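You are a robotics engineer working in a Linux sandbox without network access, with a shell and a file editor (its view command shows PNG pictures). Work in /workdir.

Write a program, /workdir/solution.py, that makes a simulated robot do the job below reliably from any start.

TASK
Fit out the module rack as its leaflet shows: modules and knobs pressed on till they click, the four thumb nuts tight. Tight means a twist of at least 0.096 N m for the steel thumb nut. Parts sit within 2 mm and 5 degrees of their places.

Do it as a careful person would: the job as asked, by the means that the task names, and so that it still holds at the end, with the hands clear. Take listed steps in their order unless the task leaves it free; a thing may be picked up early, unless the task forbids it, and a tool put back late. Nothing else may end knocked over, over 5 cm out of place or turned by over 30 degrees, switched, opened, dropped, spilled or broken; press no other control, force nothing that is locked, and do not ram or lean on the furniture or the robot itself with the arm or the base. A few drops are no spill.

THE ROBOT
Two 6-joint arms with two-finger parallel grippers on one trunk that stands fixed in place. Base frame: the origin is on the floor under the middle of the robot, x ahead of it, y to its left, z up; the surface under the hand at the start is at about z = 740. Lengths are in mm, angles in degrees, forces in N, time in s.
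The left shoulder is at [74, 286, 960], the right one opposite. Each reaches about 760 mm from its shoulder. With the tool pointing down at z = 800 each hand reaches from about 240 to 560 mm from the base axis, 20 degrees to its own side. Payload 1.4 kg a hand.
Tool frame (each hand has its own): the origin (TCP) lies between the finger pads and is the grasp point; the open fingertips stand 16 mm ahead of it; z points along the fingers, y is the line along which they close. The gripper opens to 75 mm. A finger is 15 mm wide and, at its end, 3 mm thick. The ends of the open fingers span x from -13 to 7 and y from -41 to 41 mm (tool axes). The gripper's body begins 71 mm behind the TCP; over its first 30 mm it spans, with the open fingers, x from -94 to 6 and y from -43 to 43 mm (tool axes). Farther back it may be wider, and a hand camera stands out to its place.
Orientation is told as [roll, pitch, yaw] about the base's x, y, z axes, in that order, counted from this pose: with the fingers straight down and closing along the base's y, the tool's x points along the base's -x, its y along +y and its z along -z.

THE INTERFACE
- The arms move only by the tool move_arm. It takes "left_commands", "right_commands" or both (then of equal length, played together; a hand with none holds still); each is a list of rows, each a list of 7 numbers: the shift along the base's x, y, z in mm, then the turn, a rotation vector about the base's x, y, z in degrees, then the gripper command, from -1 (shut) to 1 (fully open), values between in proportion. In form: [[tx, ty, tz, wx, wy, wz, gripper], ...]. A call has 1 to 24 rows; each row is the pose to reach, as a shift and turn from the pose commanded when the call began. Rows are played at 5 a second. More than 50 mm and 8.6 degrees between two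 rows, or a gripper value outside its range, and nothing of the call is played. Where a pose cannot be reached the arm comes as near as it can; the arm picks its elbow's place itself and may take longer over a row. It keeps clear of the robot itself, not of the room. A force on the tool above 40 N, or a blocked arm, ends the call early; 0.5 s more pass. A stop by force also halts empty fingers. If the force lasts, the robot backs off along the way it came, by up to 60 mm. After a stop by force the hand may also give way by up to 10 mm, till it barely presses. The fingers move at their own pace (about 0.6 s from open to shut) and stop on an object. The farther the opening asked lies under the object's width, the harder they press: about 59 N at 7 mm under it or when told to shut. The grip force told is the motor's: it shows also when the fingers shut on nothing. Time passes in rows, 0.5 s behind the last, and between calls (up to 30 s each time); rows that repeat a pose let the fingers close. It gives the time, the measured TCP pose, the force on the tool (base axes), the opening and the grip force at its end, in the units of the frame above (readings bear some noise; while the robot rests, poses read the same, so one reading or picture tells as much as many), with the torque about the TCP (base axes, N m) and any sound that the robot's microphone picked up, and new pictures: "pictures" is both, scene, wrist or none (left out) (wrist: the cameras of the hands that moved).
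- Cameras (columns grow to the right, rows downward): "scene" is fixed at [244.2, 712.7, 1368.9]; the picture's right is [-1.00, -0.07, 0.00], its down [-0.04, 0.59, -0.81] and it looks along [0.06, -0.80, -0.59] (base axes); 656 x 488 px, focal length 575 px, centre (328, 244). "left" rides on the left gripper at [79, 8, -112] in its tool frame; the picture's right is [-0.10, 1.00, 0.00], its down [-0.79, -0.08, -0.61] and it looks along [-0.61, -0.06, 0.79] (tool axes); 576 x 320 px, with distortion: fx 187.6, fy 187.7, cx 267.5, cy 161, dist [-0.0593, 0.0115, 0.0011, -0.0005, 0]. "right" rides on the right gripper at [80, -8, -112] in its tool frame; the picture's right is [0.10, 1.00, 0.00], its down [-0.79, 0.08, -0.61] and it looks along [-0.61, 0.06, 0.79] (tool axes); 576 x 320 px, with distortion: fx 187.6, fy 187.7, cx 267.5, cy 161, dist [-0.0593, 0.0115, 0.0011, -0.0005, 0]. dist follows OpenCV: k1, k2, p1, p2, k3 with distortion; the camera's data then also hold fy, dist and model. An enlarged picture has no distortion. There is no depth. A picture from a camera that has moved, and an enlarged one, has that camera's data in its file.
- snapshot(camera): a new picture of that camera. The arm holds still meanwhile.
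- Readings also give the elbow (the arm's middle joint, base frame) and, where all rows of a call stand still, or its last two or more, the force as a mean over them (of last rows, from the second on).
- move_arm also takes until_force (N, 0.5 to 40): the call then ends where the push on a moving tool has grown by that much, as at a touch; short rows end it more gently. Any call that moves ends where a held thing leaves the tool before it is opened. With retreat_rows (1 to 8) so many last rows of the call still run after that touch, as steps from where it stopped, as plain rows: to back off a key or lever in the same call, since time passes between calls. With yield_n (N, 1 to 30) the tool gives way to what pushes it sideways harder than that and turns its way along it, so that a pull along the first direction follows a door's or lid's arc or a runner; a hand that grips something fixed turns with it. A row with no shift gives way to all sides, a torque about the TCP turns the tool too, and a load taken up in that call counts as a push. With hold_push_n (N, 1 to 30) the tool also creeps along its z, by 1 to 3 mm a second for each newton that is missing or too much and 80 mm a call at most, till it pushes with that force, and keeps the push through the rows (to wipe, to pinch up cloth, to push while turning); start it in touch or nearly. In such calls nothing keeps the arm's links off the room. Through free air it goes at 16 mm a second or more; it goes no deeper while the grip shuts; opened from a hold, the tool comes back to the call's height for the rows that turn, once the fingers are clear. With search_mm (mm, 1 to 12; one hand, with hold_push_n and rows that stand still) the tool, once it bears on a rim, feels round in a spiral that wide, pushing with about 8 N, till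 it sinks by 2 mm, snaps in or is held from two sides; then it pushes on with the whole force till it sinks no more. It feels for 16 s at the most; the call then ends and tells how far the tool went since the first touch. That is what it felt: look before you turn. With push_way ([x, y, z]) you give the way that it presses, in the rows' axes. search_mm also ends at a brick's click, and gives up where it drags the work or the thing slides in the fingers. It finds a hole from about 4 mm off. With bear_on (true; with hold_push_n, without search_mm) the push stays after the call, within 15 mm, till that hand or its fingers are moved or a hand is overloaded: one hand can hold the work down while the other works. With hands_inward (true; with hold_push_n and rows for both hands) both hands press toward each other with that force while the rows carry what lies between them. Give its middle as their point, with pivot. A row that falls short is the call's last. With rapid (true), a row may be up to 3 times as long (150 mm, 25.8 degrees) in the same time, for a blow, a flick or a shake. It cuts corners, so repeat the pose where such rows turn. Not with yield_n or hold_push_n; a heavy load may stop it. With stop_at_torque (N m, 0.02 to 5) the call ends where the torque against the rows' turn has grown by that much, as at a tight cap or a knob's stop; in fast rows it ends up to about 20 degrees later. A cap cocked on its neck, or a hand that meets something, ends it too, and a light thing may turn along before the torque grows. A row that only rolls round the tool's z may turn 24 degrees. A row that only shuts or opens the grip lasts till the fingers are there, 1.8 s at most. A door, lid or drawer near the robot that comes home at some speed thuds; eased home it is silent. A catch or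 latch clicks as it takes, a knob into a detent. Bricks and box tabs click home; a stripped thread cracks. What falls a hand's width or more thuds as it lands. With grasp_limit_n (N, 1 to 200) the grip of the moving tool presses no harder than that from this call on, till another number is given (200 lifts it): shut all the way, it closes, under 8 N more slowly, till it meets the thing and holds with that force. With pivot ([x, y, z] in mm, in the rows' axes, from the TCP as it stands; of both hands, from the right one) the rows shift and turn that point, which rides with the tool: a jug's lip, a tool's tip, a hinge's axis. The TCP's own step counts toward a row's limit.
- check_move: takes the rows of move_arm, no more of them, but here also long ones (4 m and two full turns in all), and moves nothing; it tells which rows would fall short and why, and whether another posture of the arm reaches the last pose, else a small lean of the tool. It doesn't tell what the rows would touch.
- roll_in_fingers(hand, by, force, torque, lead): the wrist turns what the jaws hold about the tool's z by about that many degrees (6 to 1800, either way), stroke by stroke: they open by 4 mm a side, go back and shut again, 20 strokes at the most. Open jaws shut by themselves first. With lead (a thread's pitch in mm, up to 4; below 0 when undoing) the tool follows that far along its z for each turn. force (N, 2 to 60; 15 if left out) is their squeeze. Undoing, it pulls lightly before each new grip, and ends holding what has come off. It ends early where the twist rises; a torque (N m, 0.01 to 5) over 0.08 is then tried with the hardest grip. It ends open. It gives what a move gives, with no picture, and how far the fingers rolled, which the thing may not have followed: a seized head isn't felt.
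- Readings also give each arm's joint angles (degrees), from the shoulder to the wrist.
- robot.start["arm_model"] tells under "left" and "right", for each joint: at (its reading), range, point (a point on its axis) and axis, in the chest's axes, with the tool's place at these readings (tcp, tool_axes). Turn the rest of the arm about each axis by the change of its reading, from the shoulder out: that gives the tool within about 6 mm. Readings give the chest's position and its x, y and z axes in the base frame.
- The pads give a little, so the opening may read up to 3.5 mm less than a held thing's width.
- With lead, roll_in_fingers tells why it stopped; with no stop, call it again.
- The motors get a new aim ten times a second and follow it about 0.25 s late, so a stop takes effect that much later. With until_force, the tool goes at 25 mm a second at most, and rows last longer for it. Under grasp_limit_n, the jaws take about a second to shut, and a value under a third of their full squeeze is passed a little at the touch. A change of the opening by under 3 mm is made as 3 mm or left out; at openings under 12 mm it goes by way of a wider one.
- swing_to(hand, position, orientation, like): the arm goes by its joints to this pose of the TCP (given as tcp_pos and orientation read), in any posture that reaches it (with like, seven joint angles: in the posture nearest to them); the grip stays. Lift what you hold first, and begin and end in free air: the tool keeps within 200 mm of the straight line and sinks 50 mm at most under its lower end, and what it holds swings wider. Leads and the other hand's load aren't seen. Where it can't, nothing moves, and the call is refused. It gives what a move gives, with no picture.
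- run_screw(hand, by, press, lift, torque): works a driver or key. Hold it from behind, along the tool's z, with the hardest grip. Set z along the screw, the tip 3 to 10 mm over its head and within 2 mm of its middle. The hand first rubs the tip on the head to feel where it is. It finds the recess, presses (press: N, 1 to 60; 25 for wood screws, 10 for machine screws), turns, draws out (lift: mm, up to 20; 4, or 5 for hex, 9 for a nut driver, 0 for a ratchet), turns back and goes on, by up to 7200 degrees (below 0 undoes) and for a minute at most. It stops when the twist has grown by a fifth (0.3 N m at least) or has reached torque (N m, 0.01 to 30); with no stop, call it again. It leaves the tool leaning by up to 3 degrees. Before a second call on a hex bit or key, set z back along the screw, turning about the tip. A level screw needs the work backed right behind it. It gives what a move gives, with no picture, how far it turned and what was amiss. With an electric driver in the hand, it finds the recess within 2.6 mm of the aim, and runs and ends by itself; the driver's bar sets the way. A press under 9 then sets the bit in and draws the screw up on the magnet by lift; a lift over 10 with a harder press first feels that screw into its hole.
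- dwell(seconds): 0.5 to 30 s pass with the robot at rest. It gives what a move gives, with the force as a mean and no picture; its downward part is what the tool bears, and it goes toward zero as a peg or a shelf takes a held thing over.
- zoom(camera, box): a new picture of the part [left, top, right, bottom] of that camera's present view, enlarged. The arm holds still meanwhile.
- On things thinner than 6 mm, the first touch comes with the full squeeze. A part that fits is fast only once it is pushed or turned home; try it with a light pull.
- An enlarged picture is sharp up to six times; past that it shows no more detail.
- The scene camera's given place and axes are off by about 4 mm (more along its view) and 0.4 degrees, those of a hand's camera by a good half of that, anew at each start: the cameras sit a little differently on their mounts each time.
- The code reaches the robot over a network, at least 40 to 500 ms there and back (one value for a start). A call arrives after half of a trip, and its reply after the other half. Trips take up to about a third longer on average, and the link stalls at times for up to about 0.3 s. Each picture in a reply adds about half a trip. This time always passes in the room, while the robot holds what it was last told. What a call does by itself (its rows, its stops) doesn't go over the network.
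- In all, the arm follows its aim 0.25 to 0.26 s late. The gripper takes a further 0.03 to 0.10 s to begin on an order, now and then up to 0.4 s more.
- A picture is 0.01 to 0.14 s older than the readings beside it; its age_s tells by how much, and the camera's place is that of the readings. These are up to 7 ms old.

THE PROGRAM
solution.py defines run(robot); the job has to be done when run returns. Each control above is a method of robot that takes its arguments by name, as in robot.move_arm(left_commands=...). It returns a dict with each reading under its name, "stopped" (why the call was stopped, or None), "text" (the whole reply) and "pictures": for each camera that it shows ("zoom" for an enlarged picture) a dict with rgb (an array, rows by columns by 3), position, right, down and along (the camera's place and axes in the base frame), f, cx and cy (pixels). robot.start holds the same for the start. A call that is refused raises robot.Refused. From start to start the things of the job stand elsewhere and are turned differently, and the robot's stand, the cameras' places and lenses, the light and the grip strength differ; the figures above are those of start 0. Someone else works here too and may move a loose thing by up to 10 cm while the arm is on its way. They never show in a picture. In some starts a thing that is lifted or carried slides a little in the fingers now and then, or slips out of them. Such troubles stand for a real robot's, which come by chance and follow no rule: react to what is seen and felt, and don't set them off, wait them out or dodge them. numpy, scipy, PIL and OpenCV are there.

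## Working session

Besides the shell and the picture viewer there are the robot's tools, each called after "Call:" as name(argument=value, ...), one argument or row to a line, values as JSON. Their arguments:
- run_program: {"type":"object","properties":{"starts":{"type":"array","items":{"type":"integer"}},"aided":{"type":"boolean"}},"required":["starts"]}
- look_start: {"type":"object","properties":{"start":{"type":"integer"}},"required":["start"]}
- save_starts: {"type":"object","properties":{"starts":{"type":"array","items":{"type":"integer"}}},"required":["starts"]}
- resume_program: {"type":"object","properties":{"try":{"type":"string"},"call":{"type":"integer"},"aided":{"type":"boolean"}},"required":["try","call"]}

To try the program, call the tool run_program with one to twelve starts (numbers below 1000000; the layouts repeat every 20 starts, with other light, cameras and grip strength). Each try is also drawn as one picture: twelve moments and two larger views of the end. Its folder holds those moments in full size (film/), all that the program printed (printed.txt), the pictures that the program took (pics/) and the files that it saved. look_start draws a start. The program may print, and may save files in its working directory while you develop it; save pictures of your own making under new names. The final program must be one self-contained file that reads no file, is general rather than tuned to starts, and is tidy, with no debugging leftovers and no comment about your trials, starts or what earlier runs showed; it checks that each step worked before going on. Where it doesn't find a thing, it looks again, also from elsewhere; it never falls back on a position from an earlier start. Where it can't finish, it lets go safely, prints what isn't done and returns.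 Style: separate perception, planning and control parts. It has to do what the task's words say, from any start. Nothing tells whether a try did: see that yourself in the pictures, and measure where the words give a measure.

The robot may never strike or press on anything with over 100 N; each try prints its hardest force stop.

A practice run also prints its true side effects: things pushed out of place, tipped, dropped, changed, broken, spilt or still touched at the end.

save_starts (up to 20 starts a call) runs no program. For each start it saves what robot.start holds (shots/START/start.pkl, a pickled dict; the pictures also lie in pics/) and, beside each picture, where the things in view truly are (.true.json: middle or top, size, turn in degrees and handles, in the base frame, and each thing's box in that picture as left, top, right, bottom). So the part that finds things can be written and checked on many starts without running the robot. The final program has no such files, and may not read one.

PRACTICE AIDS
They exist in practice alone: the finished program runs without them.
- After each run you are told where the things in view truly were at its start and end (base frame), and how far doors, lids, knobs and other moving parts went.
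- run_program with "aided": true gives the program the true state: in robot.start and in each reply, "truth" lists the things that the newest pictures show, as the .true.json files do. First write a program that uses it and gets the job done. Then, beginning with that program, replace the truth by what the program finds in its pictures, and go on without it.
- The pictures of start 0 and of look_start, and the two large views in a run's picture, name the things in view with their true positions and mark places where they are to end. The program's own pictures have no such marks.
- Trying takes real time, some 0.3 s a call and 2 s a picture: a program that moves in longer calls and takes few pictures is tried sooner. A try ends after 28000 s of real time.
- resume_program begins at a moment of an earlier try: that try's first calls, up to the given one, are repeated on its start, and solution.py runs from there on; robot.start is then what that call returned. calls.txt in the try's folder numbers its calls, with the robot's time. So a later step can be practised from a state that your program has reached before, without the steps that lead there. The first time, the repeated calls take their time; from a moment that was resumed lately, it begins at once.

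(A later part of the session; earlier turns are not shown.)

```bash
cd /workdir && ls && wc -l src/*.py tmp/*.py && tail -n 30 runs/016_start1/trace.txt
```

```text
build.sh
old
pics
runs
shots
solution.py
src
src_old
start0
tmp
   166 src/p0_geom.py
   197 src/p1_shape.py
   210 src/p2_view.py
   254 src/p3_world.py
   211 src/p4_find.py
   168 src/p5_terrain.py
   151 src/p7_arm.py
    78 src/p8_scout.py
    43 tmp/cal1.py
    59 tmp/cal2.py
    66 tmp/cal3.py
    23 tmp/cal4.py
    33 tmp/cal5.py
    60 tmp/cal6.py
    17 tmp/cal7.py
    40 tmp/dev.py
    40 tmp/e1.py
    46 tmp/e2.py
    13 tmp/e3.py
    61 tmp/ex.py
    24 tmp/fr.py
    16 tmp/kin0.py
    11 tmp/kq.py
     5 tmp/last.py
    44 tmp/lib.py
    25 tmp/meas.py
    14 tmp/mm.py
    21 tmp/mont.py
    18 tmp/ortho.py
    16 tmp/plot.py
    11 tmp/t1.py
    11 tmp/t2.py
     7 tmp/t3.py
    34 tmp/t4.py
  2193 total
[39] REL 10 [-1.4  0.9 -0.2  0.4  0.1 -0.1] F[ 1.9 -1.9  7.3] M[0. 0. 0.] op 25.5 
[40] REL 14 [-1.9  0.8 -1.   0.4  0.1 -0.2] F[ 3.5 -3.1 11.7] M[ 0.1  0.1 -0. ] op 25.5 
[41] REL 17 [-2.8  1.6 -1.7  0.5  0.2 -0.3] F[-3.4  1.7 11.8] M[-0.  0.  0.] op 25.5 
[42] REL 20 [-2.8  2.2 -2.   0.6  0.3 -0.2] F[-0.1  0.  15.1] M[ 0.   0.1 -0. ] op 25.5 
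[43] REL 23 [-3.2  2.1 -3.   0.6  0.4 -0.3] F[ 2.3 -1.5 19.8] M[0.1 0.2 0. ] op 25.5 {'heard': 'snap'}
[44] REL [-0.7  0.2 -0.   0.3 -0.2 -0.3] F[-5.5  3.1 -5.7] M[-0.2 -0.4  0. ] op 25.5 
[45] hold F[-3.3  3.  -2.7] M[-0.1 -0.1  0. ] op 40.3 
[46] go [10.3] [ 2.  -1.4  9.9 -0.5 -0.8 -0.2]
[47]   see l f350 cam [ 0.2  0.2  0.1  0.  -0.  -0.1] r0.63 b0.69 bm0.80
[47] REL [ 0.1  0.1  0.7 -0.   0.1 -0.1]
[49]   see l f349 cam [-0.5  0.3  0.6  0.1  0.1 -0. ] b0.86
[50]   see l f722 cam [-0.  0.  0. -0.  0. -0.] 
[50] verdict blue large knob 0.69 0.13 [282.5 201.2 750. ]
[52]   see l f352 cam [-0.8  0.4 -0.2  0.2  0.1  0.1] b0.80 blk0.84
[53] go [3.5] [-3.4  0.3  0.1  0.2  0.8  0.3]
[54]   see l f736 cam [ 0.2  0.5 -0.6  0.1  0.1 -0. ] blk0.66
[55] Traceback (most recent call last):
  File "solution.py", line 1555, in run
    pick(scout,arm,k,G,21,14)
    ~~~~^^^^^^^^^^^^^^^^^^^^^
  File "solution.py", line 1516, in pick
    go(arm,goal(),pace=6,tries=4,within=2); scout.look_at(arm,thing,z)
    ~~^^^^^^^^^^^^^^^^^^^^^^^^^^^^^^^^^^^^
  File "solution.py", line 1498, in go
    arm.follow(arm.line_to(T,pace)); e=[arm.miss(T)]
    ~~~~~~~~~~^^^^^^^^^^^^^^^^^^^^^
  File "solution.py", line 1287, in follow
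    raise Setback(f"the {self.hand} arm was stopped on its way")
<run_path>.Setback: the left arm was stopped on its way
```

```bash
cd /workdir && cat src/p0_geom.py src/p1_shape.py
```

```text
"""Fits out the module rack as its leaflet shows.

Sections: geometry and kinematics, shapes of the things, perception, planning, control, and the job.
Lengths are in mm and angles in radians, unless a name or a comment says degrees. A pose is a 4 x 4 matrix.
"""
import copy
import itertools

import cv2
import numpy as np
from scipy.spatial.transform import Rotation

# ======================================================================================================
# Geometry and kinematics
# ======================================================================================================

DEG = np.pi / 180
EX, EY, EZ = np.eye(3)
HANDS = ("left", "right")
SIDE = {"left": 1.0, "right": -1.0}


def rot(vector):
    return cv2.Rodrigues(np.asarray(vector, float))[0]


def rotvec(matrix):
    return Rotation.from_matrix(matrix).as_rotvec()


def unit(v):
    return v / (np.linalg.norm(v, axis=-1, keepdims=True) + 1e-12)


def pose(p=(0, 0, 0), R=np.eye(3)):
    T = np.eye(4)
    T[:3, :3], T[:3, 3] = R, p
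    return T


def inverse(T):
    return pose(-T[:3, :3].T @ T[:3, 3], T[:3, :3].T)


def carry(T, points):
    return np.asarray(points, float) @ T[:3, :3].T + T[:3, 3]


def shifted(T, shift):
    return pose(T[:3, 3] + shift, T[:3, :3])


def nudged(T, twist):
    """The pose shifted by twist[:3] and turned about its own origin by twist[3:], both in the outer axes."""
    return pose(T[:3, 3] + twist[:3], rot(twist[3:]) @ T[:3, :3])


def twist_to(A, B):
    return np.r_[B[:3, 3] - A[:3, 3], rotvec(B[:3, :3] @ A[:3, :3].T)]


def skew(v):
    return np.array([[0, -v[2], v[1]], [v[2], 0, -v[0]], [-v[1], v[0], 0]])


def lever(offset):
    """Turns a twist about one point into the same twist about a point that lies offset from it."""
    M = np.eye(6)
    M[:3, 3:] = -skew(offset)
    return M


def angle_between(a, b):
    return np.arccos(np.clip(unit(a) @ unit(b), -1, 1))


def turn_onto(a, b):
    """The shortest turn that takes direction a to direction b."""
    axis = np.cross(a, b)
    if np.linalg.norm(axis) < 1e-9:
        axis = np.cross(a, EX if abs(unit(a)[0]) < 0.9 else EY)
    return rot(unit(axis) * angle_between(a, b))


def wrapped(angle):
    return (angle + np.pi) % (2 * np.pi) - np.pi


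def rots(axis, angles):
    """Turns about one coordinate axis (0, 1 or 2), for an array of angles."""
    angles = np.asarray(angles, float)
    i, j = (axis + 1) % 3, (axis + 2) % 3
    R = np.zeros(angles.shape + (3, 3))
    R[..., axis, axis] = 1
    R[..., i, i] = R[..., j, j] = np.cos(angles)
    R[..., j, i] = np.sin(angles)
    R[..., i, j] = -R[..., j, i]
    return R


TOOL_DOWN = np.diag([-1.0, 1.0, -1.0])
TOOL_ON_WRIST = np.array([[0, 0, 1.0], [0, 1, 0], [-1, 0, 0]])
TCP_FROM_WRIST = np.array([44.0, 0.0, 166.3])
SHOULDER_OUT, SHOULDER_Z, UPPER_ARM, FOREARM, FOREARM_RISE, WRIST = 20.0, 960.0, 264.0, 245.0, 60.0, 74.0
# The joint ranges, less a reserve; the elbow is kept short of full stretch.
JOINT_LOW = np.array([-140, -84, -66, -86, -84, -115]) * DEG
JOINT_HIGH = np.array([140, 114, 82, 86.5, 84, 115]) * DEG


def tool_axes(yaw, tilt):
    """Tool axes with a level closing line. A positive tilt lowers the camera's side of the hand."""
    return rots(2, yaw) @ rots(1, -np.asarray(tilt, float)) @ TOOL_DOWN


def arm_base(hand):
    return np.array([60.0, 300.0 * SIDE[hand], 0.0])


def joint_frames(hand, q):
    """A point on each joint's axis, the axes, and the tool's pose."""
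    turn = rots(2, q[0])
    upper, fore, wrist = (turn @ rots(1, a) for a in np.cumsum(q[1:4]))
    hand_axes = wrist @ rots(2, q[4])
    R = hand_axes @ rots(0, q[5]) @ TOOL_ON_WRIST
    foot = arm_base(hand) + SHOULDER_Z * EZ
    shoulder = foot + SHOULDER_OUT * turn[:, 0]
    elbow = shoulder + UPPER_ARM * upper[:, 2]
    fore_end = elbow + fore @ [FOREARM, 0, FOREARM_RISE]
    centre = fore_end + WRIST * wrist[:, 0]
    points = np.array([foot, shoulder, elbow, fore_end, centre, centre])
    axes = np.array([EZ, turn[:, 1], turn[:, 1], turn[:, 1], wrist[:, 2], hand_axes[:, 0]])
    return points, axes, pose(centre + R @ TCP_FROM_WRIST, R)


def forward(hand, q):
    return joint_frames(hand, q)[2]


def jacobian(hand, q):
    points, axes, T = joint_frames(hand, q)
    return np.hstack([np.cross(axes, T[:3, 3] - points), axes]).T


def joints_for(hand, T):
    """Joint angles for one tool pose or a stack of them; NaN where the arm is too short."""
    R = T[..., :3, :3]
    centre = T[..., :3, 3] - R @ TCP_FROM_WRIST - arm_base(hand)
    q0 = np.arctan2(centre[..., 1], centre[..., 0])
    M = rots(2, -q0) @ R @ TOOL_ON_WRIST.T
    pitch = np.arctan2(-M[..., 2, 0], M[..., 0, 0])
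    pitch = np.where(pitch < -np.pi / 2, pitch + 2 * np.pi, pitch)
    out = np.hypot(centre[..., 0], centre[..., 1]) - WRIST * np.cos(pitch) - SHOULDER_OUT
    up = centre[..., 2] + WRIST * np.sin(pitch) - SHOULDER_Z
    lower = np.hypot(FOREARM, FOREARM_RISE)
    cosine = (out ** 2 + up ** 2 - UPPER_ARM ** 2 - lower ** 2) / (2 * UPPER_ARM * lower)
    bend = np.arccos(np.where(np.abs(cosine) <= 1, cosine, np.nan))
    q1 = np.arctan2(out, up) - np.arctan2(lower * np.sin(bend), UPPER_ARM + lower * np.cos(bend))
    q2 = bend + np.arctan2(FOREARM_RISE, FOREARM) - np.pi / 2
    return np.stack([q0, q1, q2, pitch - q1 - q2, np.arcsin(np.clip(M[..., 1, 0], -1, 1)),
                     np.arctan2(-M[..., 1, 2], M[..., 1, 1])], -1)


def joint_room(q):
    """How far the nearest joint is from its end; negative out of reach."""
    return np.nan_to_num(np.minimum(q - JOINT_LOW, JOINT_HIGH - q).min(-1), nan=-1.0)


# ======================================================================================================
# Shapes of the things
# ======================================================================================================

MATERIALS = ("any", "red", "blue", "yellow", "green", "brown", "wood", "grey", "dark", "steel")
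MATERIAL = {name: k for k, name in enumerate(MATERIALS)}


class Shape:
    """A union of six-sided blocks and upright cylinders, with the edges by which it is found in a picture."""

    def __init__(self):
        self.planes, self.block_material, self.corners = [], [], []
        self.cylinders, self.cylinder_material = [], []
        self.lines, self.rings, self.flanks = [], [], []

    def block(self, bottom, top, material, edges="all", fillet=0.0):
        """A block between two rectangles, each given as (x0, x1, y0, y1, z)."""
        v = np.array([[r[i], r[j], r[4]] for r in (bottom, top) for i, j in ((0, 2), (1, 2), (1, 3), (0, 3))], float)
        faces = [(3, 2, 1, 0), (4, 5, 6, 7)] + [(i, (i + 1) % 4, (i + 1) % 4 + 4, i + 4) for i in range(4)]
        normals = unit(np.array([np.cross(v[f[2]] - v[f[0]], v[f[3]] - v[f[1]]) for f in faces]))
        self.planes.append(np.c_[normals, [n @ v[f[0]] for n, f in zip(normals, faces)]])
        self.block_material.append(MATERIAL[material])
        self.corners.append(v)
        wanted = {"all": range(6), "none": [], "top": [1], "front": [5]}[edges]
        for a, b in itertools.combinations(range(6), 2):
            shared = sorted(set(faces[a]) & set(faces[b]))
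            if len(shared) == 2 and (a in wanted or b in wanted):
                self.lines.append(np.r_[v[shared[0]], v[shared[1]], normals[a], normals[b], fillet])
        return self

    def box(self, x, y, z, material, edges="all", fillet=0.0):
        x, y = sorted(x), sorted(y)
        return self.block((*x, *y, z[0]), (*x, *y, z[1]), material, edges, fillet)

    def cylinder(self, x, y, radius, z, material, edges=("top", "flank", "bottom")):
        self.cylinders.append((x, y, radius, z[0], z[1]))
        self.cylinder_material.append(MATERIAL[material])
        self.rings += [(x, y, radius, height) for name, height in zip(("bottom", "top"), z) if name in edges]
        if "flank" in edges:
            self.flanks.append((x, y, radius, z[0], z[1]))
        return self

    def done(self, spacing=6.0):
        self.planes = np.array(self.planes).reshape(-1, 6, 4)
        self.cylinders = np.array(self.cylinders, float).reshape(-1, 5)
        self.lines = np.array(self.lines).reshape(-1, 13)
        self.materials = np.array(self.block_material + self.cylinder_material)
        self.skin = self.surface(spacing)
        self.low, self.high = self.skin.min(0), self.skin.max(0)
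        self.middle = (self.low + self.high) / 2
        self.radius = np.linalg.norm(self.skin - self.middle, axis=1).max() + 0.5
        return self

    def surface(self, spacing):
        """Points on the faces of all the solids."""
        def steps(length):
            return np.linspace(0, 1, 1 + int(np.ceil(length / spacing + 1e-9)))

        points = []
        for v in self.corners:
            v = v[[0, 1, 3, 2, 4, 5, 7, 6]].reshape(2, 2, 2, 3)
            grid = np.stack(np.meshgrid(*(steps(np.linalg.norm(np.diff(v, axis=k), axis=3).max()) for k in range(3))), -1)
            grid = grid[(grid % 1 == 0).any(-1)]
            points.append(np.einsum("in,jn,kn,ijkc->nc", *(np.array([1 - u, u]) for u in grid.T), v))
        for x, y, radius, z0, z1 in self.cylinders:
            rings = [(radius, z) for z in z0 + (z1 - z0) * steps(z1 - z0)]
            for r, z in rings + [(r, z) for r in radius * steps(radius)[:-1] for z in (z0, z1)]:
                angles = 2 * np.pi * steps(4 * np.pi * r)[1:]
                points.append(np.c_[x + r * np.cos(angles), y + r * np.sin(angles), z + 0 * angles])
        return np.vstack(points)

    def hits(self, origin, rays):
        """For unit rays from one point: the distance to the first hit, and that solid's number."""
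        with np.errstate(divide="ignore", invalid="ignore"):
            rate = (rays @ self.planes[:, :, :3].reshape(-1, 3).T).reshape(len(rays), len(self.planes), 6)
            t = (self.planes[:, :, 3] - self.planes[:, :, :3] @ origin) / rate
            enter, leave = np.where(rate < 0, t, -np.inf).max(2), np.where(rate >= 0, t, np.inf).min(2)
            x, y, radius, z0, z1 = self.cylinders.T
            a = rays[:, :1] ** 2 + rays[:, 1:2] ** 2
            b = rays[:, :1] * (origin[0] - x) + rays[:, 1:2] * (origin[1] - y)
            root = np.sqrt(b * b - a * ((origin[0] - x) ** 2 + (origin[1] - y) ** 2 - radius ** 2))
            t0, t1 = (z0 - origin[2]) / rays[:, 2:], (z1 - origin[2]) / rays[:, 2:]
            enter = np.hstack([enter, np.maximum((-b - root) / a, np.minimum(t0, t1))])
            leave = np.hstack([leave, np.minimum((-b + root) / a, np.maximum(t0, t1))])
            enter = np.where((enter <= leave) & (enter > 0), enter, np.inf)
        return enter.min(1), enter.argmin(1)

    def edge_points(self, eye, spacing):
        """Points on the edges that face the eye, their tangents, and the step from a sharp edge to its fillet."""
        points, tangents, steps = [np.zeros((0, 3))], [np.zeros((0, 3))], [np.zeros((0, 3))]
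        for line in self.lines:
            a, b, n1, n2, fillet = line[:3], line[3:6], line[6:9], line[9:12], line[12]
            facing, length = (int(n1 @ (eye - a) > 0) + int(n2 @ (eye - a) > 0)), np.linalg.norm(b - a)
            count = int(length / spacing)
            if facing == 0 or count == 0 or (facing == 2 and fillet > 0):
                continue
            p = a + np.outer((np.arange(count) + 0.5) / count, b - a)
            outward = unit(np.cross(b - a, eye - a))
            outward *= np.sign(outward @ (n1 + n2))
            points.append(p)
            tangents.append(np.tile((b - a) / length, (count, 1)))
            steps.append(np.tile(fillet * (outward - n1 - n2), (count, 1)))
        for x, y, radius, z in self.rings:
            angles = np.linspace(0, 2 * np.pi, max(8, int(9 * radius / spacing)), endpoint=False)
            outward = np.c_[np.cos(angles), np.sin(angles), 0 * angles]
            points.append([x, y, z] + radius * outward)
            tangents.append(outward @ skew(EZ).T)
            steps.append(0 * outward)
        for x, y, radius, z0, z1 in self.flanks:
            count = max(1, int(1.4 * (z1 - z0) / spacing))
            heights = z0 + (z1 - z0) * (np.arange(count) + 0.5) / count
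            toward = np.arctan2(eye[1] - y, eye[0] - x)
            half = np.arccos(min(1.0, radius / np.hypot(eye[0] - x, eye[1] - y)))
            for a in (toward - half, toward + half):
                points.append([x + radius * np.cos(a), y + radius * np.sin(a), 0] + np.outer(heights, EZ))
                tangents.append(np.tile(EZ, (count, 1)))
                steps.append(np.zeros((count, 3)))
        return np.vstack(points), np.vstack(tangents), np.vstack(steps)


TABLE_Z, BOARD_Z = 740.0, 750.0
COLOURS = ("red", "blue", "yellow", "green")
SLOT_Y = dict(zip(COLOURS, (63.0, 21.0, -21.0, -63.0)))
SEAT_Z, STUD_TOP = 12.0, 74.0                                      # in the rack, above the board
PANEL_Z, SHAFT_TOP, HOLE_X, HANDLE_X = 53.0, 66.5, -60.0, 7.0      # in a module, from the middle of its underside
SHAFT_X = {"large": -26.0, "small": 46.0}
RADIUS = {"large": 10.6, "small": 7.75, "nut": 9.15}
HEIGHT = {"large": 17.3, "small": 17.3, "nut": 12.8}
BOARD_HALF = np.array([164.4, 319.3])
# Cross-sections of a finger from its root to its tip: x0, x1, y0, y1 (outward from the pad) and z.
FINGER = np.array([[-90, 5.2, 4.35, 26.8, -65], [-54, 5.3, 2.3, 21.8, -45], [-34, 5.4, 0.5, 12.9, -25],
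                   [-21.4, 5.3, -0.25, 6.7, -8], [-13.5, 5.4, -0.3, 5, 4], [-6, 5.7, 0.2, 2.5, 15]])


def module_shape(colour):
    shape = Shape().box((-67.8, 67.8), (-20.1, 20.1), (50.1, PANEL_Z), colour)
    shape.box((-49.75, 49.75), (-18.6, 18.6), (6.1, 50.1), colour)
    for k in (-1, 1):
        shape.block((*sorted((21 * k, 48 * k)), -16.8, 16.8, 0), (*sorted((19 * k, 49.75 * k)), -18.6, 18.6, 6.1), colour)
    shape.box((HANDLE_X - 3.9, HANDLE_X + 3.9), (-12.9, 12.9), (PANEL_Z, 72.9), "steel", fillet=1.5)
    print_z = (PANEL_Z - 0.1, PANEL_Z + 0.03)
    shape.cylinder(HOLE_X, 0, 3.35, print_z, "any", ["top"])
    for x, dial in ((SHAFT_X["large"], 15.45), (SHAFT_X["small"], 13.45)):
        shape.cylinder(x, 0, dial, print_z, "dark", ["top"])
        shape.cylinder(x, 0, 4.6, (PANEL_Z, 54.8), "steel", ["top"])
        shape.cylinder(x, 0, 3.0, (54.8, 65.3), "steel", ["top", "flank"])
    return shape.done()


def rack_shape():
    shape = Shape().box((-50.9, 50.9), (-84, 84), (0, 10), "grey", "none")
    for k in (-1, 1):
        shape.box((-70.9, 70.9), (84 * k, 98 * k), (4.8, 65.4), "brown", fillet=2)
        shape.box((50.9 * k, 68.8 * k), (-84, 84), (0, 62), "grey")
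    for y in (-42, 0, 42):
        shape.box((-50.9, 50.9), (y - 1.5, y + 1.5), (0, 58), "grey", "top")
    for colour, y in SLOT_Y.items():
        shape.cylinder(HOLE_X, y, 2.2, (62, STUD_TOP), "steel", ["top", "flank"])
        shape.box((-69.2, -68.8), (y - 16.1, y + 16.1), (44, 58), colour, "front")
        shape.box((-18, 18), (y - 11.8, y + 11.8), (10, 16.8), "green", "top")
    return shape.done()


def knob_shape(size, colour):
    radius, height = RADIUS[size], HEIGHT[size]
    shape = Shape().cylinder(0, 0, radius, (0, height - 1.25), colour)
    shape.cylinder(0, 0, radius - 1.25, (height - 1.25, height - 0.1), colour, [])
    shape.cylinder(0, 0, 0.615 * radius, (height - 0.1, height), "steel", ["top"])
    return shape.cylinder(0, 0, 3.2, (-0.03, 0), "dark", ["bottom"]).done()


def nut_shape():
    shape = Shape().cylinder(0, 0, RADIUS["nut"], (3.6, HEIGHT["nut"]), "steel")
    shape.cylinder(0, 0, 6.6, (0, 3.6), "steel", ["flank", "bottom"])
    return shape.cylinder(0, 0, 2.5, (-0.03, HEIGHT["nut"] + 0.03), "any", ["top", "bottom"]).done()


def board_shape():
    x, y = np.outer(BOARD_HALF, [-1, 1])
    shape = Shape().box(x, y, (-0.1, 0), "grey", "top").box(x, y, (-10, -0.1), "any", "none")
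    return shape.box((-200, 220), (-345, 345), (-40, -10), "wood", "none").done()


def finger_blocks(shape, opening, sides=(-1, 1), sections=slice(None)):
    for k in sides:
        cuts = [(x0, x1, *sorted((k * (opening / 2 + y0), k * (opening / 2 + y1))), z)
                for x0, x1, y0, y1, z in FINGER[sections]]
        for root, tip in zip(cuts, cuts[1:]):
            shape.block(root, tip, "dark", "all" if root[4] > -30 else "none", fillet=1e-3)
    return shape


def hand_shape(opening):
    """The gripper as its own camera sees it."""
    return finger_blocks(Shape(), opening).box((-94, 12), (-46, 46), (-101, -66), "dark", "none").done()
```

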